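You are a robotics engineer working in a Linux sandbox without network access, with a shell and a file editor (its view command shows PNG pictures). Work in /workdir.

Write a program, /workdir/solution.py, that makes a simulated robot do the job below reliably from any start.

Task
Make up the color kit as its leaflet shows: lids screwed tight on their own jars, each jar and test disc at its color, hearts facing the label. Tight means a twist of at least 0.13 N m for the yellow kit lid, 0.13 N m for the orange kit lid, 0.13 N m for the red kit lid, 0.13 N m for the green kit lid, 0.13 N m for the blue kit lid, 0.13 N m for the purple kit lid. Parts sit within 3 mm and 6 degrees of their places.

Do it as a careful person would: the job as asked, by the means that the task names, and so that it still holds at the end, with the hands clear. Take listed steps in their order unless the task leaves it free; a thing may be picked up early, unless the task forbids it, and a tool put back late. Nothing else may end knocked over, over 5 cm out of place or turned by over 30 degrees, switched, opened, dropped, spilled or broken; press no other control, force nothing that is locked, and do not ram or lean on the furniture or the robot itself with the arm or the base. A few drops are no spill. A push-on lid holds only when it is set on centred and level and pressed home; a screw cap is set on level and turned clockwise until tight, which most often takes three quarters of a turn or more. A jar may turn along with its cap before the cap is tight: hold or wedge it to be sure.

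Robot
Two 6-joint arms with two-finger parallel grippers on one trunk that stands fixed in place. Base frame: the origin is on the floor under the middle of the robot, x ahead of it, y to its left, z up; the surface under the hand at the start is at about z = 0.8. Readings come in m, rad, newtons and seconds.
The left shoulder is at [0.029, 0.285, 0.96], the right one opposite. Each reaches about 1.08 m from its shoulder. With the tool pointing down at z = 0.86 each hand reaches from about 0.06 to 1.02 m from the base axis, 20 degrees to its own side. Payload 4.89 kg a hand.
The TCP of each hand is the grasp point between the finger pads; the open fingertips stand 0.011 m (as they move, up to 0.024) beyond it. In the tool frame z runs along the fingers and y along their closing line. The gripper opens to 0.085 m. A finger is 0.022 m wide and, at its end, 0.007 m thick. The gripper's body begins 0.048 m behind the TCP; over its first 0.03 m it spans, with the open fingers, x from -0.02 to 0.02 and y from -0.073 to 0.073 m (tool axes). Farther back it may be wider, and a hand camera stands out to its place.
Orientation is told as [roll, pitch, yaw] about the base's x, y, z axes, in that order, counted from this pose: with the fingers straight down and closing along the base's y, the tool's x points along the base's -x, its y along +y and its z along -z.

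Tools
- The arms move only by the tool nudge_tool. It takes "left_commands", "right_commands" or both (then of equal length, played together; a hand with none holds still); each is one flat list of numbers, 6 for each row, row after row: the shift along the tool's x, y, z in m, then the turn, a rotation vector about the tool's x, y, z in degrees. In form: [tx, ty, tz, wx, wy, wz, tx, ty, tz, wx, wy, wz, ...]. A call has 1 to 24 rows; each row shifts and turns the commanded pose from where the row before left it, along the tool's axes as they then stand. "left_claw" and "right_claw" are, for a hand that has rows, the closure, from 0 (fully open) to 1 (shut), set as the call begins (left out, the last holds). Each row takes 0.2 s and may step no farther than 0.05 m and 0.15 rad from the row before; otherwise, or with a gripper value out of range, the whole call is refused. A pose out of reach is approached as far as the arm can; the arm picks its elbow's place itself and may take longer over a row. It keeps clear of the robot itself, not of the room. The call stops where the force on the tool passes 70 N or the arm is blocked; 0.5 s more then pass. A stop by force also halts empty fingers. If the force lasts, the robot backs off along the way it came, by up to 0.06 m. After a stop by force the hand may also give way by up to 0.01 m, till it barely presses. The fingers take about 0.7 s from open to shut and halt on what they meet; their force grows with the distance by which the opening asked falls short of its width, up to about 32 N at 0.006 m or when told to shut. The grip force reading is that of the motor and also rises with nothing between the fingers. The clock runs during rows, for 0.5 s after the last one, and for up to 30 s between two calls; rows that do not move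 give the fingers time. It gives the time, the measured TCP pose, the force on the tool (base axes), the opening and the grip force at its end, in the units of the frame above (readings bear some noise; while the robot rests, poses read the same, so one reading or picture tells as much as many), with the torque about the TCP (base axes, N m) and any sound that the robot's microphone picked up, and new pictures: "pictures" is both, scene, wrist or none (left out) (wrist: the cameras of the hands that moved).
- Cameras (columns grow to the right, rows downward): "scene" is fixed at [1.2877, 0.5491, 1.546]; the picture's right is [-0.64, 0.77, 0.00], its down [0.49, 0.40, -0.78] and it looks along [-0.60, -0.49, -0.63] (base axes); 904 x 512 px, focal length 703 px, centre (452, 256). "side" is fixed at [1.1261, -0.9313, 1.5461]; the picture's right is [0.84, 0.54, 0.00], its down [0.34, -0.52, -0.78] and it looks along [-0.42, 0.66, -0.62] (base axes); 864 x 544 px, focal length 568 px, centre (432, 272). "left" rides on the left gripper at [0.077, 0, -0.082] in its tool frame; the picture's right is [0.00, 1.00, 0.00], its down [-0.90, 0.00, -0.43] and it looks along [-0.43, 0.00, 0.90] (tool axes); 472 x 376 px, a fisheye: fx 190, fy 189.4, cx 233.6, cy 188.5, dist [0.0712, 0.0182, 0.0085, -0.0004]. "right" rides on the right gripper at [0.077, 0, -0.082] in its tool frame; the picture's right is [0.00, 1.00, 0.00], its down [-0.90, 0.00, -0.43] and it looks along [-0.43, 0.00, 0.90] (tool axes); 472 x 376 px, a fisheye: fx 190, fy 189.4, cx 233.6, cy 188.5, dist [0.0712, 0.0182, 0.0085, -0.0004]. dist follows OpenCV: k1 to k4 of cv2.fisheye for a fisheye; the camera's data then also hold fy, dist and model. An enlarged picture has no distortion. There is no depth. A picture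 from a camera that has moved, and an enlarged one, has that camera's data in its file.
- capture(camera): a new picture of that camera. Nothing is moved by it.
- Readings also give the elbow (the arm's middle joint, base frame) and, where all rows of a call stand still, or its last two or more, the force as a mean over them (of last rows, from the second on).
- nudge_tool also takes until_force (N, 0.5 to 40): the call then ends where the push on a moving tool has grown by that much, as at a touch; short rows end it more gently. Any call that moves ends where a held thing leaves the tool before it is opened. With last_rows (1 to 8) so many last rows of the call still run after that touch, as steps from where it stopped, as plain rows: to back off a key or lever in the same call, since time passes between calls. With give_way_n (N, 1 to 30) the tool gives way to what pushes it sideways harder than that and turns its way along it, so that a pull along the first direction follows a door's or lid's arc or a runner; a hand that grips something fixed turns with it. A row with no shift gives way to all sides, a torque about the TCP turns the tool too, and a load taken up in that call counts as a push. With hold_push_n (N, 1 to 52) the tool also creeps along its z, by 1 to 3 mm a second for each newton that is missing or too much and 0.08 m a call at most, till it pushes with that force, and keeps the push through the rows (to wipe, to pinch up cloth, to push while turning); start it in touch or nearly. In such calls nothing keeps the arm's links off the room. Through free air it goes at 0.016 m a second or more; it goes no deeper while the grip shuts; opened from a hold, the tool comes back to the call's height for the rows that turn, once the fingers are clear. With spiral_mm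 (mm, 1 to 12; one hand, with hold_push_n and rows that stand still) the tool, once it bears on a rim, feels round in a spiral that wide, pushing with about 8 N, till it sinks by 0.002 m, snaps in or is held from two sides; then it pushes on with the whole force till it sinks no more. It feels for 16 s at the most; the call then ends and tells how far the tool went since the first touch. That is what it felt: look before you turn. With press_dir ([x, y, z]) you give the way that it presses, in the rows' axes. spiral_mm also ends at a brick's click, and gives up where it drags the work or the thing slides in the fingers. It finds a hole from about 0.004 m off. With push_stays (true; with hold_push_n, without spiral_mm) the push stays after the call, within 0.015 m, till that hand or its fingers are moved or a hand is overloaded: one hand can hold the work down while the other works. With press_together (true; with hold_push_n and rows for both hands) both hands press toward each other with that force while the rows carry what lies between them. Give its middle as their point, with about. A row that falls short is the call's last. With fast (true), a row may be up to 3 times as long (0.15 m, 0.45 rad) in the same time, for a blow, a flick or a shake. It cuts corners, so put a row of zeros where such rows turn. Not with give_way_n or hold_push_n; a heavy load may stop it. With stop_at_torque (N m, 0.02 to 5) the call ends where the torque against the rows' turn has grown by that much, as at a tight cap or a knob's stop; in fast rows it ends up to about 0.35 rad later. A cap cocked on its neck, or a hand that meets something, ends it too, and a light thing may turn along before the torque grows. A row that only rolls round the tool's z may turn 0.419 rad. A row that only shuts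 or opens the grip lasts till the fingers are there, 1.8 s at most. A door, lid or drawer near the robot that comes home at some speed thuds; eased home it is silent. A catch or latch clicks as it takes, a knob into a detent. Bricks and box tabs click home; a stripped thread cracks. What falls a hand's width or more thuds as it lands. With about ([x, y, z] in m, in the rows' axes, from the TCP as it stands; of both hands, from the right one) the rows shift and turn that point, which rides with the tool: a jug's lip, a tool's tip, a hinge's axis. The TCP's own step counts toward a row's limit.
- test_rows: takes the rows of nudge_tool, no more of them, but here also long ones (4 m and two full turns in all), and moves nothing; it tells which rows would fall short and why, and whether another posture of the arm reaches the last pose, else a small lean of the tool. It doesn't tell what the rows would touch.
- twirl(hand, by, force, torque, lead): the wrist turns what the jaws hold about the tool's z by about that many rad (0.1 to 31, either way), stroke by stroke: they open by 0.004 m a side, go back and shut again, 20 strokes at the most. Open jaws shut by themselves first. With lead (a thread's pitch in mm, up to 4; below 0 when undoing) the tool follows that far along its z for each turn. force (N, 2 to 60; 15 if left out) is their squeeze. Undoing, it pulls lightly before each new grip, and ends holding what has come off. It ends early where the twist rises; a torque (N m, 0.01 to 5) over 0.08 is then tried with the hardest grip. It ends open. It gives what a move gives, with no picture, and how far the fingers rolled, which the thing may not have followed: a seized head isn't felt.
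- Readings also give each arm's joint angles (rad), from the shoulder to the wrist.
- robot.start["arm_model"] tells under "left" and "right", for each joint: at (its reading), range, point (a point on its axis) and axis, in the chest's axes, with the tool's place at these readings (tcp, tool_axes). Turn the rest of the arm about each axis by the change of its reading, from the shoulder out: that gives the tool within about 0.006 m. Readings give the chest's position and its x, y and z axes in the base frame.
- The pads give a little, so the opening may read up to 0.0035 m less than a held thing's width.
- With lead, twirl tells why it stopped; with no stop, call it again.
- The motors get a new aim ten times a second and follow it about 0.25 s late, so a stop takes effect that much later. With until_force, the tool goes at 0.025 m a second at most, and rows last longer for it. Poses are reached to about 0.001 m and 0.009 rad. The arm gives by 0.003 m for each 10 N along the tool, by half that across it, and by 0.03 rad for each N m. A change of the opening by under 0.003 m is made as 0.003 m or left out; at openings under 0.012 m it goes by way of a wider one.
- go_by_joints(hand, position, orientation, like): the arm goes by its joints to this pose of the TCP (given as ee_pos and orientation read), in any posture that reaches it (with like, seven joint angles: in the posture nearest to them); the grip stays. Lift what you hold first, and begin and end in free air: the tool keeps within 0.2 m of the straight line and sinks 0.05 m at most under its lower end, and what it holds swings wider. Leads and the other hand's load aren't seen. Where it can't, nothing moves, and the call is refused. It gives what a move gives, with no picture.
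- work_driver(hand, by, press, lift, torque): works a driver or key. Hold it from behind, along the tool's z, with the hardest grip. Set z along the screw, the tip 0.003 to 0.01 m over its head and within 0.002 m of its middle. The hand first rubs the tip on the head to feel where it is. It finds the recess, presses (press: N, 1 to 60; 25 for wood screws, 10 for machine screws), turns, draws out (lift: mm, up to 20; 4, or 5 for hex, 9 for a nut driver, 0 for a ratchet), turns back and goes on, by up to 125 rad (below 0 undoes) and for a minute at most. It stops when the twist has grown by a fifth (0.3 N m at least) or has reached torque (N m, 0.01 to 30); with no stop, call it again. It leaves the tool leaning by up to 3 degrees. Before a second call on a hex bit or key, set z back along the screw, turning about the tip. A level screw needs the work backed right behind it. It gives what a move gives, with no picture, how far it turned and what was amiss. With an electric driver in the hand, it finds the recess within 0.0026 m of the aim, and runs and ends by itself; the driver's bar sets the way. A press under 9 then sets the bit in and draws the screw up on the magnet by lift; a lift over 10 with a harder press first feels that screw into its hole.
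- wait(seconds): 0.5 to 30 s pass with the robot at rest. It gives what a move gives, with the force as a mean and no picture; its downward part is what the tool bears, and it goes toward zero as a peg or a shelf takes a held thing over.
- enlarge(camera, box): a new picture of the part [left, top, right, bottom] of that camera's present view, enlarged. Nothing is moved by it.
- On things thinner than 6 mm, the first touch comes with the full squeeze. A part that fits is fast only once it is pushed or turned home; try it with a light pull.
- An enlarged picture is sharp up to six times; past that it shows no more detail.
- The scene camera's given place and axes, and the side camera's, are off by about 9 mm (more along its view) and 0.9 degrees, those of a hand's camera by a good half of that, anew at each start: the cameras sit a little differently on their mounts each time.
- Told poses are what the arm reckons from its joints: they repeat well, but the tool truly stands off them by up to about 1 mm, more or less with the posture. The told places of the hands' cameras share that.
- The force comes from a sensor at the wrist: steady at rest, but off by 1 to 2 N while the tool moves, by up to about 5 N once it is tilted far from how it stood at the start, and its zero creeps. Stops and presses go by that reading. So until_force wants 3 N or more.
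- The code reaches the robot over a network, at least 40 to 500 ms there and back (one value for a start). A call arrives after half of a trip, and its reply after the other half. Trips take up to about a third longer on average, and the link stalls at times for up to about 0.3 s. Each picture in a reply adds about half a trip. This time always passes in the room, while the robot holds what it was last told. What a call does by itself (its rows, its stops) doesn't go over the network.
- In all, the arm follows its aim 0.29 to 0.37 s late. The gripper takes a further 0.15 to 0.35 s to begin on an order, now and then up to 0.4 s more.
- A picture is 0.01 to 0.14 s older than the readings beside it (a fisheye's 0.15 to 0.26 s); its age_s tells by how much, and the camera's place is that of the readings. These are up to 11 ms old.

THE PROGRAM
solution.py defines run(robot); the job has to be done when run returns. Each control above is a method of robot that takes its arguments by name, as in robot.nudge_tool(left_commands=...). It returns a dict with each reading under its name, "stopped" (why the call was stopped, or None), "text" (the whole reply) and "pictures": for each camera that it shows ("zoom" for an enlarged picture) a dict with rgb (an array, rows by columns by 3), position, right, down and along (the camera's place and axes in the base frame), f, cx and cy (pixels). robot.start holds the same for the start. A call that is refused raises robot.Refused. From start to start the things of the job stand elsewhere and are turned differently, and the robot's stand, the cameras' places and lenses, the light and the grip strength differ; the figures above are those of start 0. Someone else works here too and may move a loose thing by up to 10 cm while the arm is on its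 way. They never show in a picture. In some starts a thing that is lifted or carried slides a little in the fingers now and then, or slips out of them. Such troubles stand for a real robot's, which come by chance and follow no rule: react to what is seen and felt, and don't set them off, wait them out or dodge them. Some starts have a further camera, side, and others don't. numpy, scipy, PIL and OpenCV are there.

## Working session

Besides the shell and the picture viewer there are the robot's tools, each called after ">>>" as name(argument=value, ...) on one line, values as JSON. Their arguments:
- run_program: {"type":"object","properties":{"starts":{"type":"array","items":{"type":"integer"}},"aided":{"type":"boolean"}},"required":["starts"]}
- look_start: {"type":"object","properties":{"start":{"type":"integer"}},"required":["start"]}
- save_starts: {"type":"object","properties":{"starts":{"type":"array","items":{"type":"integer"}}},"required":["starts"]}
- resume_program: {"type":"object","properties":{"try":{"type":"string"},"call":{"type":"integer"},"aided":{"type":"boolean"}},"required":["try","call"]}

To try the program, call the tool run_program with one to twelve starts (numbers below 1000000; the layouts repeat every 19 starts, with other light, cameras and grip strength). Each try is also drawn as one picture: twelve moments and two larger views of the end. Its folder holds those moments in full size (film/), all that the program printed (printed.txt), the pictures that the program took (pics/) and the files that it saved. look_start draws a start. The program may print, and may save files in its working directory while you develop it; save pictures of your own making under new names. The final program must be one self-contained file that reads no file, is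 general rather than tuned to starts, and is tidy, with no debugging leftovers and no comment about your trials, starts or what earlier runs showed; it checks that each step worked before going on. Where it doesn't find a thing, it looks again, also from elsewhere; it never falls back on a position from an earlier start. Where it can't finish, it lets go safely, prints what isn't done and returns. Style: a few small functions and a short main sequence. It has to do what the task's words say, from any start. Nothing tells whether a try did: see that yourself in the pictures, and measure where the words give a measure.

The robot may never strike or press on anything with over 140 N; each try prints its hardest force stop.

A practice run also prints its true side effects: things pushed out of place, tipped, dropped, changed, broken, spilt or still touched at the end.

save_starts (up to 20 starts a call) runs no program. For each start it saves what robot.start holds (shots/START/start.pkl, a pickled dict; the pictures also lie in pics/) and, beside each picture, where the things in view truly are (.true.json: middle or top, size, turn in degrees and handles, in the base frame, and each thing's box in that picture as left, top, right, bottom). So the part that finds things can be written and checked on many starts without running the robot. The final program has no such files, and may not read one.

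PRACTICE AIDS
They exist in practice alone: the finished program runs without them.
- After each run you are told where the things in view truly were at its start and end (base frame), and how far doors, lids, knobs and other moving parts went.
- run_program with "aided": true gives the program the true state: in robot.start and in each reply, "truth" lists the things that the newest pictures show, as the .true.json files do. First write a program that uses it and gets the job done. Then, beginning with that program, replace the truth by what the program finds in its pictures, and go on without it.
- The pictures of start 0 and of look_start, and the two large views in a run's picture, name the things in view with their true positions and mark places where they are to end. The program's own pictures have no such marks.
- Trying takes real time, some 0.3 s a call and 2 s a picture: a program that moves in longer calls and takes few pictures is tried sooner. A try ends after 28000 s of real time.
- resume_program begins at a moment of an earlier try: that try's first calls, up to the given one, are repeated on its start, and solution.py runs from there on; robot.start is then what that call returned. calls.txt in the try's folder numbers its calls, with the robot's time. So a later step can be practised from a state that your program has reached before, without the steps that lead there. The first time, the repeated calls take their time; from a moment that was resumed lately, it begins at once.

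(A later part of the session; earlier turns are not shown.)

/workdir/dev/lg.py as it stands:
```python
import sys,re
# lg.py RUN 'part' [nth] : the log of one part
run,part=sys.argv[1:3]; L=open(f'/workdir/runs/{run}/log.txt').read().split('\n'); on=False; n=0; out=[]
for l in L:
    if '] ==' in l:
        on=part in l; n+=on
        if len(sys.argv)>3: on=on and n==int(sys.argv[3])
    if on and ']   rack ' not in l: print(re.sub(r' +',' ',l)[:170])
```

>>> run_program(starts=[39,44,47,51,52,54,56,60,64,67,69,72])

```text
start 39: the program ran to its end; ended at 3117 s after 1546 calls; force stops 0; side effects: none; picture: runs/022_start39/film.png
truly, at the start (base frame, m): color kit rack middle [0.631, -0.024, 0.813], turned -92.0 degrees; yellow kit jar middle [0.638, 0.229, 0.82], turned -92.0 degrees; yellow test disc middle [0.633, -0.307, 0.826], turned -92.0 degrees; orange kit jar middle [0.704, 0.155, 0.82], turned -92.0 degrees; orange test disc middle [0.693, -0.309, 0.826], turned -92.0 degrees; red kit jar middle [0.692, 0.311, 0.82], turned -126.0 degrees; red test disc middle [0.636, -0.197, 0.826], turned -92.0 degrees; green kit jar middle [0.75, 0.279, 0.819], turned 109.0 degrees; green test disc middle [0.695, -0.254, 0.826], turned -92.0 degrees; blue kit jar middle [0.597, 0.163, 0.82], turned 139.0 degrees; blue test disc middle [0.696, -0.199, 0.826], turned -92.0 degrees; purple kit jar middle [0.706, 0.227, 0.82], turned -92.0 degrees; purple test disc middle [0.635, -0.252, 0.826], turned -92.0 degrees; green kit bottle middle [0.68, -0.373, 0.834], turned -92.0 degrees; graphite block middle [0.58, -0.374, 0.812], turned -89.0 degrees; yellow kit lid middle [0.545, -0.177, 0.811], turned 163.0 degrees
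truly, at the end (base frame, m): color kit rack middle [0.659, 0.024, 0.813], turned -96.0 degrees; yellow kit jar middle [0.722, 0.1, 0.828], turned -118.0 degrees; yellow test disc middle [0.684, 0.107, 0.827], turned -98.0 degrees; orange kit jar middle [0.716, 0.045, 0.828], turned -160.0 degrees; orange test disc middle [0.678, 0.05, 0.827], turned -98.0 degrees; red kit jar middle [0.709, -0.011, 0.828], turned 165.0 degrees; red test disc middle [0.671, -0.005, 0.827], turned -97.0 degrees; green kit jar middle [0.644, 0.109, 0.828], turned 122.0 degrees; green test disc middle [0.608, 0.114, 0.827], turned -95.0 degrees; blue kit jar middle [0.637, 0.053, 0.828], turned 76.0 degrees; blue test disc middle [0.601, 0.057, 0.827], turned -98.0 degrees; purple kit jar middle [0.631, -0.002, 0.828], turned -126.0 degrees; purple test disc middle [0.593, 0.003, 0.827], turned -98.0 degrees; green kit bottle middle [0.678, 0.216, 0.82], turned 59.0 degrees; graphite block middle [0.62, -0.061, 0.824], turned -96.0 degrees; yellow kit lid middle [0.722, 0.1, 0.839], turned 76.0 degrees
blue jar: not in the fingers
blue jar: it does not go into its place
blue jar: it does not go into its place
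red lid: not in the fingers
red lid: not in the fingers
red lid: the fingers met something
green bottle: it does not go into its place
green bottle: it does not go into its place
green bottle: it does not go into its place
blue jar: it does not go into its place
red lid: the fingers met something
red lid: the fingers met something
red lid: the fingers met something
green bottle: it does not go into its place
green bottle: not in the fingers
green bottle: it does not go into its place
Not done: red lid, green bottle.

start 44: the program ran to its end; ended at 1523 s after 911 calls; force stops 0; side effects: none; picture: runs/022_start44/film.png
truly, at the start (base frame, m): color kit rack middle [0.527, -0.05, 0.813], turned -90.0 degrees; yellow kit jar middle [0.535, 0.23, 0.82], turned 127.0 degrees; yellow test disc middle [0.538, -0.333, 0.826], turned -90.0 degrees; orange kit jar middle [0.637, 0.13, 0.819], turned -96.0 degrees; orange test disc middle [0.598, -0.333, 0.826], turned -90.0 degrees; red kit jar middle [0.548, 0.325, 0.82], turned 156.0 degrees; red test disc middle [0.538, -0.223, 0.826], turned -90.0 degrees; green kit jar middle [0.613, 0.312, 0.82], turned 93.0 degrees; green test disc middle [0.598, -0.278, 0.826], turned -90.0 degrees; blue kit jar middle [0.527, 0.131, 0.82], turned -90.0 degrees; blue test disc middle [0.598, -0.223, 0.826], turned -90.0 degrees; purple kit jar middle [0.625, 0.222, 0.82], turned -163.0 degrees; purple test disc middle [0.538, -0.278, 0.826], turned -90.0 degrees; green kit bottle middle [0.587, -0.398, 0.834], turned -90.0 degrees; graphite block middle [0.487, -0.402, 0.812], turned -87.0 degrees; yellow kit lid middle [0.409, -0.221, 0.808], turned 80.0 degrees
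truly, at the end (base frame, m): color kit rack middle [0.538, -0.063, 0.813], turned -91.0 degrees; yellow kit jar middle [0.594, 0.019, 0.828], turned 72.0 degrees; yellow test disc middle [0.557, 0.022, 0.827], turned -91.0 degrees; orange kit jar middle [0.593, -0.037, 0.828], turned -117.0 degrees; orange test disc middle [0.556, -0.034, 0.827], turned -91.0 degrees; red kit jar middle [0.593, -0.092, 0.828], turned 109.0 degrees; red test disc middle [0.555, -0.093, 0.827], turned -91.0 degrees; green kit jar middle [0.515, 0.02, 0.828], turned 114.0 degrees; green test disc middle [0.479, 0.021, 0.827], turned -91.0 degrees; blue kit jar middle [0.514, -0.035, 0.828], turned -155.0 degrees; blue test disc middle [0.478, -0.033, 0.827], turned -91.0 degrees; purple kit jar middle [0.513, -0.091, 0.828], turned -119.0 degrees; purple test disc middle [0.477, -0.089, 0.827], turned -90.0 degrees; green kit bottle middle [0.585, -0.151, 0.839], turned -92.0 degrees; graphite block middle [0.508, -0.151, 0.824], turned -91.0 degrees; yellow kit lid middle [0.594, 0.019, 0.839], turned -108.0 degrees
yellow lid: not in the fingers
yellow lid: not in the fingers
yellow lid: not in the fingers
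The kit is made up.

start 47: the program ran to its end; ended at 1467 s after 804 calls; force stops 0; side effects: none; picture: runs/022_start47/film.png
truly, at the start (base frame, m): color kit rack middle [0.577, -0.05, 0.813], turned -90.0 degrees; yellow kit jar middle [0.577, 0.203, 0.82], turned -90.0 degrees; yellow test disc middle [0.588, -0.333, 0.826], turned -90.0 degrees; orange kit jar middle [0.663, 0.114, 0.82], turned -74.0 degrees; orange test disc middle [0.648, -0.333, 0.826], turned -90.0 degrees; red kit jar middle [0.577, 0.275, 0.82], turned -90.0 degrees; red test disc middle [0.588, -0.223, 0.826], turned -90.0 degrees; green kit jar middle [0.611, 0.343, 0.818], turned -104.0 degrees; green test disc middle [0.648, -0.278, 0.826], turned -90.0 degrees; blue kit jar middle [0.577, 0.131, 0.82], turned -90.0 degrees; blue test disc middle [0.648, -0.223, 0.826], turned -90.0 degrees; purple kit jar middle [0.675, 0.195, 0.82], turned -91.0 degrees; purple test disc middle [0.588, -0.278, 0.826], turned -90.0 degrees; green kit bottle middle [0.637, -0.398, 0.834], turned -90.0 degrees; graphite block middle [0.537, -0.402, 0.812], turned -87.0 degrees; yellow kit lid middle [0.493, -0.205, 0.811], turned 112.0 degrees
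truly, at the end (base frame, m): color kit rack middle [0.589, -0.055, 0.813], turned -93.0 degrees; yellow kit jar middle [0.648, 0.025, 0.828], turned -98.0 degrees; yellow test disc middle [0.611, 0.027, 0.827], turned -93.0 degrees; orange kit jar middle [0.645, -0.031, 0.828], turned -143.0 degrees; orange test disc middle [0.608, -0.029, 0.827], turned -94.0 degrees; red kit jar middle [0.642, -0.086, 0.828], turned 139.0 degrees; red test disc middle [0.605, -0.085, 0.827], turned -93.0 degrees; green kit jar middle [0.569, 0.03, 0.828], turned 158.0 degrees; green test disc middle [0.531, 0.034, 0.827], turned -94.0 degrees; blue kit jar middle [0.566, -0.026, 0.828], turned -165.0 degrees; blue test disc middle [0.528, -0.022, 0.827], turned -93.0 degrees; purple kit jar middle [0.563, -0.082, 0.828], turned -135.0 degrees; purple test disc middle [0.524, -0.078, 0.827], turned -94.0 degrees; green kit bottle middle [0.632, -0.145, 0.839], turned -93.0 degrees; graphite block middle [0.555, -0.14, 0.824], turned -93.0 degrees; yellow kit lid middle [0.648, 0.025, 0.839], turned -75.0 degrees
yellow lid: not in the fingers
The kit is made up.

start 51: the program ran to its end; ended at 1274 s after 783 calls; force stops 0; side effects: none; picture: runs/022_start51/film.png
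truly, at the start (base frame, m): color kit rack middle [0.546, -0.033, 0.813], turned -98.0 degrees; yellow kit jar middle [0.564, 0.206, 0.82], turned -28.0 degrees; yellow test disc middle [0.596, -0.324, 0.826], turned -89.0 degrees; orange kit jar middle [0.644, 0.141, 0.82], turned -89.0 degrees; orange test disc middle [0.656, -0.323, 0.826], turned -89.0 degrees; red kit jar middle [0.573, 0.284, 0.82], turned -89.0 degrees; red test disc middle [0.594, -0.214, 0.826], turned -89.0 degrees; green kit jar middle [0.647, 0.3, 0.82], turned 27.0 degrees; green test disc middle [0.655, -0.268, 0.826], turned -89.0 degrees; blue kit jar middle [0.576, 0.14, 0.82], turned -89.0 degrees; blue test disc middle [0.654, -0.213, 0.826], turned -89.0 degrees; purple kit jar middle [0.684, 0.209, 0.819], turned 141.0 degrees; purple test disc middle [0.595, -0.269, 0.826], turned -89.0 degrees; green kit bottle middle [0.688, -0.404, 0.834], turned 104.0 degrees; graphite block middle [0.547, -0.394, 0.812], turned -86.0 degrees; yellow kit lid middle [0.48, -0.198, 0.811], turned 104.0 degrees
truly, at the end (base frame, m): color kit rack middle [0.556, -0.04, 0.813], turned -97.0 degrees; yellow kit jar middle [0.621, 0.036, 0.828], turned -105.0 degrees; yellow test disc middle [0.584, 0.042, 0.827], turned -97.0 degrees; orange kit jar middle [0.614, -0.02, 0.828], turned -162.0 degrees; orange test disc middle [0.576, -0.015, 0.827], turned -96.0 degrees; red kit jar middle [0.607, -0.076, 0.828], turned -161.0 degrees; red test disc middle [0.569, -0.072, 0.827], turned -97.0 degrees; green kit jar middle [0.543, 0.046, 0.828], turned -40.0 degrees; green test disc middle [0.506, 0.05, 0.827], turned -98.0 degrees; blue kit jar middle [0.536, -0.01, 0.828], turned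 -50.0 degrees; blue test disc middle [0.5, -0.003, 0.827], turned -97.0 degrees; purple kit jar middle [0.529, -0.065, 0.828], turned 113.0 degrees; purple test disc middle [0.491, -0.061, 0.827], turned -97.0 degrees; green kit bottle middle [0.593, -0.133, 0.839], turned 96.0 degrees; graphite block middle [0.516, -0.123, 0.824], turned -98.0 degrees; yellow kit lid middle [0.621, 0.036, 0.839], turned -3.0 degrees
The kit is made up.

start 52: the program ran to its end; ended at 1751 s after 922 calls; force stops 0; side effects: none; picture: runs/022_start52/film.png
truly, at the start (base frame, m): color kit rack middle [0.526, 0.03, 0.813], turned -176.0 degrees; yellow kit jar middle [0.519, 0.309, 0.82], turned -82.0 degrees; yellow test disc middle [0.538, -0.283, 0.826], turned -90.0 degrees; orange kit jar middle [0.595, 0.181, 0.82], turned -90.0 degrees; orange test disc middle [0.598, -0.283, 0.826], turned -90.0 degrees; red kit jar middle [0.532, 0.393, 0.817], turned -89.0 degrees; red test disc middle [0.538, -0.173, 0.826], turned -90.0 degrees; green kit jar middle [0.612, 0.332, 0.82], turned 81.0 degrees; green test disc middle [0.598, -0.228, 0.826], turned -90.0 degrees; blue kit jar middle [0.527, 0.181, 0.82], turned -90.0 degrees; blue test disc middle [0.598, -0.173, 0.826], turned -90.0 degrees; purple kit jar middle [0.595, 0.253, 0.82], turned -90.0 degrees; purple test disc middle [0.538, -0.228, 0.826], turned -90.0 degrees; green kit bottle middle [0.606, -0.361, 0.834], turned -173.0 degrees; graphite block middle [0.487, -0.352, 0.812], turned -87.0 degrees; yellow kit lid middle [0.478, -0.122, 0.811], turned 2.0 degrees
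truly, at the end (base frame, m): color kit rack middle [0.534, 0.025, 0.813], turned -179.0 degrees; yellow kit jar middle [0.619, -0.028, 0.828], turned 66.0 degrees; yellow test disc middle [0.62, 0.009, 0.827], turned -177.0 degrees; orange kit jar middle [0.564, -0.029, 0.828], turned 86.0 degrees; orange test disc middle [0.561, 0.009, 0.827], turned -178.0 degrees; red kit jar middle [0.508, -0.031, 0.828], turned 120.0 degrees; red test disc middle [0.507, 0.006, 0.827], turned -178.0 degrees; green kit jar middle [0.617, 0.051, 0.828], turned -75.0 degrees; green test disc middle [0.615, 0.089, 0.827], turned -179.0 degrees; blue kit jar middle [0.562, 0.05, 0.828], turned 137.0 degrees; blue test disc middle [0.562, 0.086, 0.827], turned -177.0 degrees; purple kit jar middle [0.506, 0.048, 0.828], turned 142.0 degrees; purple test disc middle [0.506, 0.086, 0.827], turned -179.0 degrees; green kit bottle middle [0.447, -0.025, 0.839], turned 99.0 degrees; graphite block middle [0.445, 0.052, 0.824], turned -178.0 degrees; yellow kit lid middle [0.619, -0.028, 0.839], turned 148.0 degrees
purple jar: not in the fingers
purple jar: not in the fingers
purple jar: not in the fingers
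green disc: not in the fingers
The kit is made up.

start 54: the program ran to its end; ended at 1399 s after 787 calls; force stops 0; side effects: none; picture: runs/022_start54/film.png
truly, at the start (base frame, m): color kit rack middle [0.577, 0.0, 0.813], turned -90.0 degrees; yellow kit jar middle [0.577, 0.253, 0.82], turned -90.0 degrees; yellow test disc middle [0.588, -0.283, 0.826], turned -90.0 degrees; orange kit jar middle [0.639, 0.169, 0.82], turned 96.0 degrees; orange test disc middle [0.648, -0.283, 0.826], turned -90.0 degrees; red kit jar middle [0.577, 0.325, 0.82], turned -90.0 degrees; red test disc middle [0.588, -0.173, 0.826], turned -90.0 degrees; green kit jar middle [0.695, 0.353, 0.818], turned -177.0 degrees; green test disc middle [0.648, -0.228, 0.826], turned -90.0 degrees; blue kit jar middle [0.577, 0.181, 0.82], turned -90.0 degrees; blue test disc middle [0.648, -0.173, 0.826], turned -90.0 degrees; purple kit jar middle [0.675, 0.24, 0.82], turned 132.0 degrees; purple test disc middle [0.588, -0.228, 0.826], turned -90.0 degrees; green kit bottle middle [0.53, -0.306, 0.834], turned -144.0 degrees; graphite block middle [0.537, -0.352, 0.812], turned -87.0 degrees; yellow kit lid middle [0.511, -0.17, 0.811], turned -113.0 degrees
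truly, at the end (base frame, m): color kit rack middle [0.592, -0.005, 0.813], turned -91.0 degrees; yellow kit jar middle [0.648, 0.078, 0.828], turned -109.0 degrees; yellow test disc middle [0.611, 0.08, 0.827], turned -91.0 degrees; orange kit jar middle [0.647, 0.022, 0.828], turned 15.0 degrees; orange test disc middle [0.61, 0.024, 0.827], turned -91.0 degrees; red kit jar middle [0.647, -0.033, 0.828], turned -136.0 degrees; red test disc middle [0.608, -0.032, 0.827], turned -91.0 degrees; green kit jar middle [0.569, 0.079, 0.828], turned 175.0 degrees; green test disc middle [0.532, 0.078, 0.827], turned -90.0 degrees; blue kit jar middle [0.569, 0.023, 0.828], turned 148.0 degrees; blue test disc middle [0.531, 0.025, 0.827], turned -90.0 degrees; purple kit jar middle [0.568, -0.033, 0.828], turned 60.0 degrees; purple test disc middle [0.529, -0.031, 0.827], turned -91.0 degrees; green kit bottle middle [0.641, -0.093, 0.839], turned -146.0 degrees; graphite block middle [0.561, -0.093, 0.824], turned -91.0 degrees; yellow kit lid middle [0.648, 0.078, 0.839], turned 120.0 degrees
yellow jar: not in the fingers
The kit is made up.

start 56: the program ran to its end; ended at 1406 s after 816 calls; force stops 0; side effects: none; picture: runs/022_start56/film.png
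truly, at the start (base frame, m): color kit rack middle [0.674, -0.034, 0.813], turned -90.0 degrees; yellow kit jar middle [0.627, 0.203, 0.82], turned -90.0 degrees; yellow test disc middle [0.638, -0.333, 0.826], turned -90.0 degrees; orange kit jar middle [0.673, 0.136, 0.82], turned -144.0 degrees; orange test disc middle [0.698, -0.333, 0.826], turned -90.0 degrees; red kit jar middle [0.615, 0.316, 0.82], turned 28.0 degrees; red test disc middle [0.638, -0.223, 0.826], turned -90.0 degrees; green kit jar middle [0.725, 0.272, 0.82], turned 157.0 degrees; green test disc middle [0.698, -0.278, 0.826], turned -90.0 degrees; blue kit jar middle [0.602, 0.128, 0.82], turned 9.0 degrees; blue test disc middle [0.698, -0.223, 0.826], turned -90.0 degrees; purple kit jar middle [0.695, 0.203, 0.82], turned -90.0 degrees; purple test disc middle [0.638, -0.278, 0.826], turned -90.0 degrees; green kit bottle middle [0.687, -0.398, 0.834], turned -90.0 degrees; graphite block middle [0.587, -0.402, 0.812], turned -87.0 degrees; yellow kit lid middle [0.548, -0.135, 0.811], turned -138.0 degrees
truly, at the end (base frame, m): color kit rack middle [0.684, -0.037, 0.813], turned -91.0 degrees; yellow kit jar middle [0.74, 0.047, 0.828], turned -148.0 degrees; yellow test disc middle [0.701, 0.049, 0.827], turned -91.0 degrees; orange kit jar middle [0.739, -0.01, 0.828], turned 113.0 degrees; orange test disc middle [0.701, -0.007, 0.827], turned -91.0 degrees; red kit jar middle [0.738, -0.065, 0.828], turned -37.0 degrees; red test disc middle [0.7, -0.063, 0.827], turned -91.0 degrees; green kit jar middle [0.661, 0.047, 0.828], turned 91.0 degrees; green test disc middle [0.624, 0.047, 0.827], turned -92.0 degrees; blue kit jar middle [0.66, -0.009, 0.828], turned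 -60.0 degrees; blue test disc middle [0.622, -0.006, 0.827], turned -90.0 degrees; purple kit jar middle [0.659, -0.064, 0.828], turned -143.0 degrees; purple test disc middle [0.623, -0.064, 0.827], turned -91.0 degrees; green kit bottle middle [0.731, -0.124, 0.839], turned -91.0 degrees; graphite block middle [0.653, -0.124, 0.824], turned -91.0 degrees; yellow kit lid middle [0.74, 0.047, 0.839], turned 29.0 degrees
The kit is made up.

start 60: the program ran to its end; ended at 1414 s after 818 calls; force stops 0; side effects: none; picture: runs/022_start60/film.png
truly, at the start (base frame, m): color kit rack middle [0.581, -0.034, 0.813], turned -91.0 degrees; yellow kit jar middle [0.591, 0.244, 0.82], turned 137.0 degrees; yellow test disc middle [0.586, -0.317, 0.826], turned -91.0 degrees; orange kit jar middle [0.652, 0.146, 0.82], turned -91.0 degrees; orange test disc middle [0.646, -0.318, 0.826], turned -91.0 degrees; red kit jar middle [0.589, 0.362, 0.817], turned 126.0 degrees; red test disc middle [0.588, -0.207, 0.826], turned -91.0 degrees; green kit jar middle [0.683, 0.302, 0.82], turned -91.0 degrees; green test disc middle [0.647, -0.263, 0.826], turned -91.0 degrees; blue kit jar middle [0.584, 0.147, 0.82], turned -91.0 degrees; blue test disc middle [0.648, -0.208, 0.826], turned -91.0 degrees; purple kit jar middle [0.653, 0.243, 0.82], turned 104.0 degrees; purple test disc middle [0.587, -0.262, 0.826], turned -91.0 degrees; green kit bottle middle [0.634, -0.383, 0.834], turned -91.0 degrees; graphite block middle [0.534, -0.385, 0.812], turned -88.0 degrees; yellow kit lid middle [0.511, -0.203, 0.811], turned -114.0 degrees
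truly, at the end (base frame, m): color kit rack middle [0.596, -0.039, 0.813], turned -96.0 degrees; yellow kit jar middle [0.659, 0.038, 0.828], turned 63.0 degrees; yellow test disc middle [0.621, 0.041, 0.827], turned -96.0 degrees; orange kit jar middle [0.653, -0.017, 0.828], turned -88.0 degrees; orange test disc middle [0.616, -0.012, 0.827], turned -96.0 degrees; red kit jar middle [0.647, -0.073, 0.828], turned 26.0 degrees; red test disc middle [0.609, -0.068, 0.827], turned -96.0 degrees; green kit jar middle [0.58, 0.046, 0.828], turned -161.0 degrees; green test disc middle [0.544, 0.052, 0.827], turned -95.0 degrees; blue kit jar middle [0.574, -0.01, 0.828], turned -124.0 degrees; blue test disc middle [0.537, -0.003, 0.827], turned -96.0 degrees; purple kit jar middle [0.568, -0.065, 0.828], turned 75.0 degrees; purple test disc middle [0.531, -0.059, 0.827], turned -96.0 degrees; green kit bottle middle [0.635, -0.132, 0.839], turned -98.0 degrees; graphite block middle [0.556, -0.123, 0.824], turned -96.0 degrees; yellow kit lid middle [0.659, 0.038, 0.839], turned 126.0 degrees
orange jar: not in the fingers
The kit is made up.

start 64: the program ran to its end; ended at 1550 s after 807 calls; force stops 0; side effects: none; picture: runs/022_start64/film.png
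truly, at the start (base frame, m): color kit rack middle [0.617, -0.055, 0.813], turned 176.0 degrees; yellow kit jar middle [0.627, 0.203, 0.82], turned -90.0 degrees; yellow test disc middle [0.638, -0.333, 0.826], turned -90.0 degrees; orange kit jar middle [0.695, 0.131, 0.82], turned -90.0 degrees; orange test disc middle [0.698, -0.333, 0.826], turned -90.0 degrees; red kit jar middle [0.665, 0.343, 0.818], turned -58.0 degrees; red test disc middle [0.638, -0.223, 0.826], turned -90.0 degrees; green kit jar middle [0.738, 0.27, 0.819], turned -67.0 degrees; green test disc middle [0.698, -0.278, 0.826], turned -90.0 degrees; blue kit jar middle [0.627, 0.131, 0.82], turned -90.0 degrees; blue test disc middle [0.698, -0.223, 0.826], turned -90.0 degrees; purple kit jar middle [0.695, 0.203, 0.82], turned -90.0 degrees; purple test disc middle [0.638, -0.278, 0.826], turned -90.0 degrees; green kit bottle middle [0.654, -0.401, 0.834], turned -112.0 degrees; graphite block middle [0.587, -0.402, 0.812], turned -87.0 degrees; yellow kit lid middle [0.561, -0.22, 0.811], turned -113.0 degrees
truly, at the end (base frame, m): color kit rack middle [0.623, -0.061, 0.813], turned 174.0 degrees; yellow kit jar middle [0.701, -0.124, 0.828], turned 130.0 degrees; yellow test disc middle [0.704, -0.087, 0.827], turned 174.0 degrees; orange kit jar middle [0.645, -0.119, 0.828], turned 101.0 degrees; orange test disc middle [0.648, -0.08, 0.827], turned 175.0 degrees; red kit jar middle [0.589, -0.113, 0.828], turned 137.0 degrees; red test disc middle [0.592, -0.075, 0.827], turned 174.0 degrees; green kit jar middle [0.709, -0.046, 0.828], turned -146.0 degrees; green test disc middle [0.714, -0.008, 0.827], turned 174.0 degrees; blue kit jar middle [0.653, -0.04, 0.828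], turned 110.0 degrees; blue test disc middle [0.658, -0.002, 0.827], turned 174.0 degrees; purple kit jar middle [0.597, -0.035, 0.828], turned 116.0 degrees; purple test disc middle [0.602, 0.004, 0.827], turned 174.0 degrees; green kit bottle middle [0.531, -0.1, 0.839], turned 151.0 degrees; graphite block middle [0.539, -0.023, 0.824], turned 174.0 degrees; yellow kit lid middle [0.701, -0.124, 0.839], turned -59.0 degrees
The kit is made up.

start 67: the program ran to its end; ended at 1398 s after 800 calls; force stops 0; side effects: none; picture: runs/022_start67/film.png
truly, at the start (base frame, m): color kit rack middle [0.571, 0.056, 0.813], turned -89.0 degrees; yellow kit jar middle [0.568, 0.309, 0.82], turned -89.0 degrees; yellow test disc middle [0.584, -0.227, 0.826], turned -89.0 degrees; orange kit jar middle [0.679, 0.237, 0.819], turned 94.0 degrees; orange test disc middle [0.644, -0.227, 0.826], turned -89.0 degrees; red kit jar middle [0.564, 0.428, 0.82], turned 18.0 degrees; red test disc middle [0.583, -0.117, 0.826], turned -89.0 degrees; green kit jar middle [0.636, 0.381, 0.82], turned -89.0 degrees; green test disc middle [0.644, -0.172, 0.826], turned -89.0 degrees; blue kit jar middle [0.569, 0.237, 0.82], turned -89.0 degrees; blue test disc middle [0.643, -0.117, 0.826], turned -89.0 degrees; purple kit jar middle [0.666, 0.302, 0.82], turned -4.0 degrees; purple test disc middle [0.584, -0.172, 0.826], turned -89.0 degrees; green kit bottle middle [0.718, -0.29, 0.814], turned 90.0 degrees; graphite block middle [0.534, -0.297, 0.812], turned -86.0 degrees; yellow kit lid middle [0.507, -0.115, 0.811], turned -112.0 degrees
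truly, at the end (base frame, m): color kit rack middle [0.577, 0.044, 0.813], turned -90.0 degrees; yellow kit jar middle [0.632, 0.127, 0.828], turned -109.0 degrees; yellow test disc middle [0.594, 0.129, 0.827], turned -91.0 degrees; orange kit jar middle [0.632, 0.071, 0.828], turned 66.0 degrees; orange test disc middle [0.594, 0.07, 0.827], turned -90.0 degrees; red kit jar middle [0.631, 0.015, 0.828], turned -50.0 degrees; red test disc middle [0.594, 0.017, 0.827], turned -90.0 degrees; green kit jar middle [0.553, 0.127, 0.828], turned 143.0 degrees; green test disc middle [0.515, 0.129, 0.827], turned -91.0 degrees; blue kit jar middle [0.553, 0.071, 0.828], turned 164.0 degrees; blue test disc middle [0.515, 0.073, 0.827], turned -90.0 degrees; purple kit jar middle [0.553, 0.016, 0.828], turned -94.0 degrees; purple test disc middle [0.516, 0.015, 0.827], turned -91.0 degrees; green kit bottle middle [0.624, -0.044, 0.839], turned 81.0 degrees; graphite block middle [0.546, -0.043, 0.824], turned -90.0 degrees; yellow kit lid middle [0.632, 0.127, 0.839], turned 153.0 degrees
The kit is made up.

start 69: the program ran to its end; ended at 1333 s after 794 calls; force stops 0; side effects: none; picture: runs/022_start69/film.png
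truly, at the start (base frame, m): color kit rack middle [0.677, 0.1, 0.813], turned -90.0 degrees; yellow kit jar middle [0.677, 0.353, 0.82], turned -90.0 degrees; yellow test disc middle [0.688, -0.183, 0.826], turned -90.0 degrees; orange kit jar middle [0.76, 0.266, 0.82], turned 175.0 degrees; orange test disc middle [0.748, -0.183, 0.826], turned -90.0 degrees; red kit jar middle [0.724, 0.459, 0.82], turned 22.0 degrees; red test disc middle [0.688, -0.073, 0.826], turned -90.0 degrees; green kit jar middle [0.791, 0.425, 0.818], turned -156.0 degrees; green test disc middle [0.748, -0.128, 0.826], turned -90.0 degrees; blue kit jar middle [0.677, 0.281, 0.82], turned -90.0 degrees; blue test disc middle [0.748, -0.073, 0.826], turned -90.0 degrees; purple kit jar middle [0.779, 0.353, 0.82], turned -56.0 degrees; purple test disc middle [0.688, -0.128, 0.826], turned -90.0 degrees; green kit bottle middle [0.77, -0.249, 0.834], turned 165.0 degrees; graphite block middle [0.637, -0.252, 0.812], turned -87.0 degrees; yellow kit lid middle [0.611, -0.07, 0.811], turned -113.0 degrees
truly, at the end (base frame, m): color kit rack middle [0.69, 0.096, 0.813], turned -92.0 degrees; yellow kit jar middle [0.747, 0.177, 0.828], turned -100.0 degrees; yellow test disc middle [0.709, 0.18, 0.827], turned -93.0 degrees; orange kit jar middle [0.745, 0.121, 0.828], turned 105.0 degrees; orange test disc middle [0.707, 0.124, 0.827], turned -93.0 degrees; red kit jar middle [0.743, 0.065, 0.828], turned -68.0 degrees; red test disc middle [0.705, 0.066, 0.827], turned -74.0 degrees; green kit jar middle [0.669, 0.18, 0.828], turned -167.0 degrees; green test disc middle [0.63, 0.183, 0.827], turned -92.0 degrees; blue kit jar middle [0.666, 0.124, 0.828], turned 142.0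 degrees; blue test disc middle [0.628, 0.127, 0.827], turned -93.0 degrees; purple kit jar middle [0.664, 0.068, 0.828], turned -118.0 degrees; purple test disc middle [0.626, 0.068, 0.827], turned -91.0 degrees; green kit bottle middle [0.736, 0.006, 0.839], turned 165.0 degrees; graphite block middle [0.658, 0.009, 0.824], turned -91.0 degrees; yellow kit lid middle [0.747, 0.177, 0.839], turned 160.0 degrees
red disc: not in the fingers
The kit is made up.

start 72: the program ran to its end; ended at 1406 s after 819 calls; force stops 0; side effects: none; picture: runs/022_start72/film.png
truly, at the start (base frame, m): color kit rack middle [0.627, -0.05, 0.813], turned -90.0 degrees; yellow kit jar middle [0.639, 0.181, 0.82], turned 31.0 degrees; yellow test disc middle [0.638, -0.333, 0.826], turned -90.0 degrees; orange kit jar middle [0.738, 0.138, 0.819], turned -157.0 degrees; orange test disc middle [0.698, -0.333, 0.826], turned -90.0 degrees; red kit jar middle [0.627, 0.275, 0.82], turned -90.0 degrees; red test disc middle [0.638, -0.223, 0.826], turned -90.0 degrees; green kit jar middle [0.695, 0.325, 0.82], turned 140.0 degrees; green test disc middle [0.698, -0.278, 0.826], turned -90.0 degrees; blue kit jar middle [0.665, 0.105, 0.82], turned -10.0 degrees; blue test disc middle [0.698, -0.223, 0.826], turned -90.0 degrees; purple kit jar middle [0.716, 0.258, 0.82], turned 37.0 degrees; purple test disc middle [0.638, -0.278, 0.826], turned -90.0 degrees; green kit bottle middle [0.663, -0.394, 0.834], turned 67.0 degrees; graphite block middle [0.587, -0.402, 0.812], turned -87.0 degrees; yellow kit lid middle [0.561, -0.22, 0.811], turned -113.0 degrees
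truly, at the end (base frame, m): color kit rack middle [0.636, -0.063, 0.813], turned -93.0 degrees; yellow kit jar middle [0.695, 0.017, 0.828], turned -35.0 degrees; yellow test disc middle [0.657, 0.018, 0.827], turned -94.0 degrees; orange kit jar middle [0.692, -0.039, 0.828], turned 180.0 degrees; orange test disc middle [0.655, -0.035, 0.827], turned -93.0 degrees; red kit jar middle [0.689, -0.095, 0.828], turned -159.0 degrees; red test disc middle [0.652, -0.094, 0.827], turned -94.0 degrees; green kit jar middle [0.616, 0.022, 0.828], turned 65.0 degrees; green test disc middle [0.578, 0.025, 0.827], turned -94.0 degrees; blue kit jar middle [0.613, -0.034, 0.828], turned -94.0 degrees; blue test disc middle [0.575, -0.031, 0.827], turned -94.0 degrees; purple kit jar middle [0.61, -0.09, 0.828], turned -65.0 degrees; purple test disc middle [0.573, -0.087, 0.827], turned -92.0 degrees; green kit bottle middle [0.679, -0.155, 0.839], turned 62.0 degrees; graphite block middle [0.6, -0.15, 0.824], turned -93.0 degrees; yellow kit lid middle [0.695, 0.017, 0.839], turned 135.0 degrees
The kit is made up.
```

```bash
cd /workdir; for n in p1 p2 p3; do cp dev/$n.py dev/${n}_022.py; done; grep -c "leant" runs/022_*/log.txt | tr '\n' ' '; echo; grep -h "leant\|out of reach" runs/022_*/log.txt | cut -c1-200 | head; python3 dev/lg.py 022_start69 'red disc' | cut -c1-150; python3 dev/lg.py 022_start39 'blue jar' 1 | cut -c1-150 | head -70
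```

```text
runs/022_start39/log.txt:0 runs/022_start44/log.txt:0 runs/022_start47/log.txt:0 runs/022_start51/log.txt:0 runs/022_start52/log.txt:0 runs/022_start54/log.txt:0 runs/022_start56/log.txt:0 runs/022_start60/log.txt:0 runs/022_start64/log.txt:0 runs/022_start67/log.txt:0 runs/022_start69/log.txt:0 runs/022_start72/log.txt:0 
[324]     l [] [562.2, -226.3, 1126.1] y-0.1 t0.2 F [0.0, 0.6, -0.6] Tz -0.01 w 0.0848  ['left hand out of reach, approached as far as the arm can: row 4 (row 4: joint 3 at its end (1 is at the should
[389]     l [] [558.7, -227.5, 1130.7] y-0.3 t0.2 F [0.0, 0.7, 0.3] Tz -0.02 w 0.0848  ['left hand out of reach, approached as far as the arm can: row 4 (row 4: joint 3 at its end (1 is at the should'
[413]     l [] [557.2, -214.3, 1149.2] y0.1 t0.2 F [0.0, 0.1, 0.6] Tz 0.0 w 0.0848  ['left hand out of reach, approached as far as the arm can: row 17 (row 17: joint 3 at its end (1 is at the shou']
[444]     l [] [560.8, -228.4, 1126.6] y0.1 t0.2 F [0.4, 0.8, -0.2] Tz -0.03 w 0.0848  ['left hand out of reach, approached as far as the arm can: row 4 (row 4: joint 3 at its end (1 is at the should'
[483]     l [] [557.6, -213.3, 1151.1] y-0.0 t0.2 F [-0.1, 0.6, 0.2] Tz -0.01 w 0.0848  ['left hand out of reach, approached as far as the arm can: row 17 (row 17: joint 3 at its end (1 is at the shou
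[734]     l [] [567.8, -230.4, 1115.9] y-0.2 t0.1 F [0.2, 0.2, 0.3] Tz 0.0 w 0.0852  ['left hand out of reach, approached as far as the arm can: row 4 (row 4: joint 3 at its end (1 is at the should']
[999]     l [] [566.3, -208.9, 1147.7] y0.0 t0.4 F [-0.4, -0.3, 0.0] Tz 0.01 w 0.0848  ['left hand out of reach, approached as far as the arm can: row 16 (row 16: joint 3 at its end (1 is at the shou'
[1153]     l [] [577.4, -217.4, 1123.2] y-0.1 t0.2 F [-0.6, 0.0, -0.2] Tz 0.0 w 0.0852  ['left hand out of reach, approached as far as the arm can: row 4 (row 4: joint 3 at its end (1 is at the should
[1188]     l [] [576.8, -216.3, 1125.7] y-0.0 t0.2 F [0.3, -0.4, -0.6] Tz -0.01 w 0.0852  ['left hand out of reach, approached as far as the arm can: row 4 (row 4: joint 3 at its end (1 is at the shou
[1223]     l [] [579.0, -217.6, 1124.5] y0.2 t0.6 F [-0.1, -0.4, -0.6] Tz -0.01 w 0.0852  ['left hand out of reach, approached as far as the arm can: row 4 (row 4: joint 3 at its end (1 is at the shou
[576] == red disc clock 982.2 real 2443
[581] sight 1.2 [698.8, -68.8, 826.7] y178.7 t8.4 roll 0.2 lean -8.4 
[582] sight 0.1 [802.4, -180.9, 826.7] y168.6 t0.2 roll 0.0 lean -0.2 
[583] sight 0.3 [851.0, -182.6, 826.8] y-172.9 t8.5 roll -0.8 lean -8.4 
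[586] sight 2.5 [697.6, -68.6, 826.8] y178.2 t7.7 roll -6.0 lean -4.8 
[588] l [4] [699.8, -55.5, 851.2] y88.1 t29.0 F [-0.4, 0.3, 1.3] Tz 0.0 w 0.0139 
[589] l [] [699.9, -55.5, 851.3] y88.2 t29.0 F [-0.3, 0.2, 1.3] Tz 0.02 w 0.0017 
[590] grasp left [699.3, -56.0, 851.1] y88.2 t29.0 reach 0.74
[593] rack_stands False
[594] l [] [704.5, 94.0, 920.0] y87.7 t35.1 F [0.0, -0.1, 1.0] Tz -0.06 w 0.0 row 2 (): the held thing left the tool; 
[599] l [] [704.6, 80.6, 900.2] y88.2 t35.3 F [-0.3, 0.1, 0.9] Tz -0.01 w 0.0108 
[600] !! red disc: not in the fingers
[601] l [] [704.8, 95.3, 920.4] y88.2 t35.3 F [-0.2, -0.4, 1.0] Tz -0.03 w 0.0139 
[605] sight 1.1 [701.7, 64.7, 827.6] y179.4 t8.3 roll 0.1 lean -8.3 
[605] seated red disc True [ 1.9 1.4 -0.1]
[610] sight 1.2 [701.8, 64.9, 827.6] y179.2 t8.5 roll 0.1 lean -8.5 
[610] seated red disc True [ 1.9 0.8 -0.1]
[58] == blue jar clock 94.5 real 167
[63] sight 0.0 [571.9, 231.3, 821.7] y-2.8 t2.2 
[64] sight 2.6 [597.6, 163.6, 820.5] y63.3 t0.6 
[67] sight 2.2 [598.2, 164.0, 820.5] y179.5 t0.7 
[69] l [4] [597.3, 163.8, 841.9] y-29.9 t0.8 F [-0.3, 0.2, 0.9] Tz 0.01 w 0.0524 
[70] l [] [597.3, 163.8, 842.0] y-29.9 t0.8 F [-0.4, 0.2, 1.1] Tz 0.01 w 0.0368 
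[71] grasp left [598.0, 164.0, 841.4] y-30.0 t0.7 reach 0.61
[73] l [] [606.1, 13.7, 898.4] y-3.2 t0.2 F [0.8, 1.1, 0.6] Tz -0.01 w 0.0 row 4 (): the held thing left the tool; 
[75] l [] [606.8, 5.5, 898.6] y-1.7 t0.1 F [0.0, 1.1, 0.0] Tz 0.0 w 0.0456 
[76] !! blue jar: not in the fingers
[77] l [] [607.1, 5.6, 920.5] y-1.7 t0.1 F [0.3, -0.2, -0.2] Tz -0.01 w 0.0516 
[81] sight 0.0 [607.2, 5.5, 828.1] y179.2 t0.0 
[81] seated blue jar False None
[86] sight 0.0 [571.9, 231.4, 821.7] y-1.9 t2.1 
[87] sight 2.5 [612.6, 116.4, 825.9] y81.7 t0.9 
[90] sight 2.4 [609.3, 114.6, 824.3] y179.3 t0.6 
[92] l [4] [610.2, 114.7, 845.5] y90.1 t0.7 F [0.3, 1.2, 0.6] Tz 0.01 w 0.0524 
[93] l [] [610.5, 114.8, 847.4] y90.1 t0.7 F [0.1, 0.0, 5.5] Tz 0.0 w 0.0348 
[94] grasp left [609.6, 114.7, 845.2] y90.0 t0.6 reach 0.65
[97] rack_stands True
[98] held 0.8 [603.8, 6.1, 874.6] y176.3 t0.6 d [-3.2 0.7 -2.4]
[99] l [4] [609.9, 4.3, 861.8] y-2.5 t0.7 F [-0.3, 0.3, 1.3] Tz 0.01 w 0.0344 row 14 (): F by as much as was asked; th 
[100] l [8] [610.1, 4.4, 861.9] y-2.5 t0.6 F [-3.7, 0.0, 7.5] Tz 0.01 w 0.0344 
[101] l [8, 3] [608.8, 4.8, 856.0] y-2.4 t1.3 F [-0.5, 0.7, 2.1] Tz 0.01 w 0.0344 row 2 (): it sank and bears again, or is ['the left tool went since 
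[101] insert False
[104] rack_stands True
[105] held 0.9 [604.1, 5.8, 875.7] y175.6 t0.4 d [-2.9 0.7 -2.5]
[106] l [4] [609.9, 4.5, 861.4] y-1.9 t0.3 F [-0.9, 0.7, 0.6] Tz 0.0 w 0.0344 row 14 (): F by as much as was asked; th 
[107] l [8] [609.3, 4.6, 860.6] y-1.9 t0.3 F [-6.1, 1.4, 9.3] Tz 0.03 w 0.0344 
[108] l [8, 3] [607.2, 4.9, 856.3] y-1.3 t0.5 F [3.4, -1.7, 8.8] Tz 0.0 w 0.0344 ['the left tool went since the first touch: [-0.0021, 0.0004, -0.0043
[108] insert False
[111] rack_stands True
[112] held 1.2 [604.0, 6.5, 876.1] y176.4 t3.1 d [-3.1 0.9 -2.5]
[113] l [4] [610.3, 2.8, 862.2] y-5.9 t3.1 F [0.1, 0.8, 1.2] Tz 0.0 w 0.0344 row 14 (): F by as much as was asked; th 
[114] l [8] [610.3, 2.8, 862.1] y-5.9 t3.0 F [-1.1, 1.6, 6.9] Tz 0.0 w 0.0344 
[115] l [8, 3] [608.8, 3.4, 855.8] y-5.9 t3.0 F [-0.7, 0.6, 1.3] Tz -0.01 w 0.0344 row 2 (): it sank and bears again, or is ['the left tool went since
[115] insert False
[119] l [4] [609.7, 114.1, 848.4] y90.1 t0.6 F [0.0, 0.1, 1.0] Tz 0.0 w 0.0344 row 13 (): F by as much as was asked; th 
[120] l [8] [609.9, 114.1, 848.4] y89.7 t0.7 F [-0.6, -1.1, 9.4] Tz 0.03 w 0.0344 
[121] l [] [609.8, 114.2, 848.3] y89.7 t0.7 F [-0.4, -0.2, 0.3] Tz -0.01 w 0.046 
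[122] !! blue jar: it does not go into its place
[123] l [] [610.5, 115.2, 916.6] y89.7 t0.7 F [0.5, 0.0, 0.0] Tz -0.02 w 0.052 
[127] sight 0.0 [608.3, 5.3, 828.0] y178.5 t0.1 
[127] seated blue jar False None
[132] sight 0.0 [574.5, 231.5, 821.7] y-3.3 t2.2 
[133] sight 2.4 [609.9, 115.3, 825.8] y79.4 t0.8 
[136] sight 2.4 [606.7, 113.9, 824.4] y179.2 t0.6 
[138] l [4] [607.2, 113.5, 845.5] y90.0 t0.7 F [-0.2, 0.6, 0.9] Tz 0.01 w 0.052 
[139] l [] [607.1, 113.6, 846.2] y90.0 t0.7 F [-0.3, 1.0, 3.7] Tz 0.0 w 0.0356 
[140] grasp left [606.9, 114.0, 845.3] y90.0 t0.6 reach 0.65
[143] rack_stands True
[144] held 0.9 [605.7, 6.2, 876.1] y175.8 t0.5 d [-2.7 0.7 -2.3]
[145] l [4] [611.4, 4.4, 862.7] y-3.0 t0.5 F [0.6, 0.3, 0.5] Tz 0.01 w 0.0344 row 14 (): F by as much as was asked; th 
[146] l [8] [611.5, 4.2, 862.6] y-2.9 t0.6 F [-0.8, 1.1, 6.7] Tz 0.03 w 0.0344 
[147] l [8, 3] [610.0, 4.6, 856.4] y-3.0 t0.7 F [-0.5, 0.3, 1.3] Tz 0.0 w 0.0344 row 2 (): it sank and bears again, or is ['the left tool went since t
[147] insert False
[150] rack_stands True
[151] held 0.9 [605.6, 5.9, 876.3] y176.0 t0.8 d [-3. 0.6 -2.5]
[152] l [4] [611.0, 4.7, 861.3] y-3.0 t0.8 F [-1.4, -0.1, 0.8] Tz 0.01 w 0.0344 row 13 (): F by as much as was asked; th 
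[153] l [8] [611.2, 4.8, 861.4] y-3.1 t0.6 F [-4.3, -0.2, 7.1] Tz 0.02 w 0.0344 
[154] l [8, 3] [610.1, 4.4, 856.2] y-3.0 t1.1 F [0.2, 0.4, 1.2] Tz 0.0 w 0.0344 row 2 (): it sank and bears again, or is ['the left tool went since th
[154] insert False
[157] rack_stands True
[158] held 0.9 [605.2, 5.1, 876.2] y176.6 t0.8 d [-3.4 0.4 -1.8]
[159] l [4] [611.6, 4.3, 861.5] y-2.6 t0.7 F [-0.6, 0.3, 1.1] Tz 0.01 w 0.0344 row 13 (): F by as much as was asked; th 
[160] l [8] [610.9, 3.8, 860.5] y-2.6 t0.6 F [-4.1, -0.1, 7.1] Tz 0.01 w 0.0344 
[161] l [8, 3] [609.6, 4.4, 856.1] y-3.4 t1.5 F [2.6, -4.9, 8.1] Tz 0.01 w 0.0344 ['the left tool went since the first touch: [-0.0013, 0.0006, -0.004
[161] insert False
[165] l [4] [606.6, 114.4, 848.5] y90.1 t0.2 F [0.0, 0.4, 1.0] Tz 0.0 w 0.0344 row 13 (): F by as much as was asked; th 
[166] l [8] [606.9, 114.4, 848.4] y90.1 t0.4 F [-0.8, 1.1, 7.4] Tz -0.01 w 0.0344 
```

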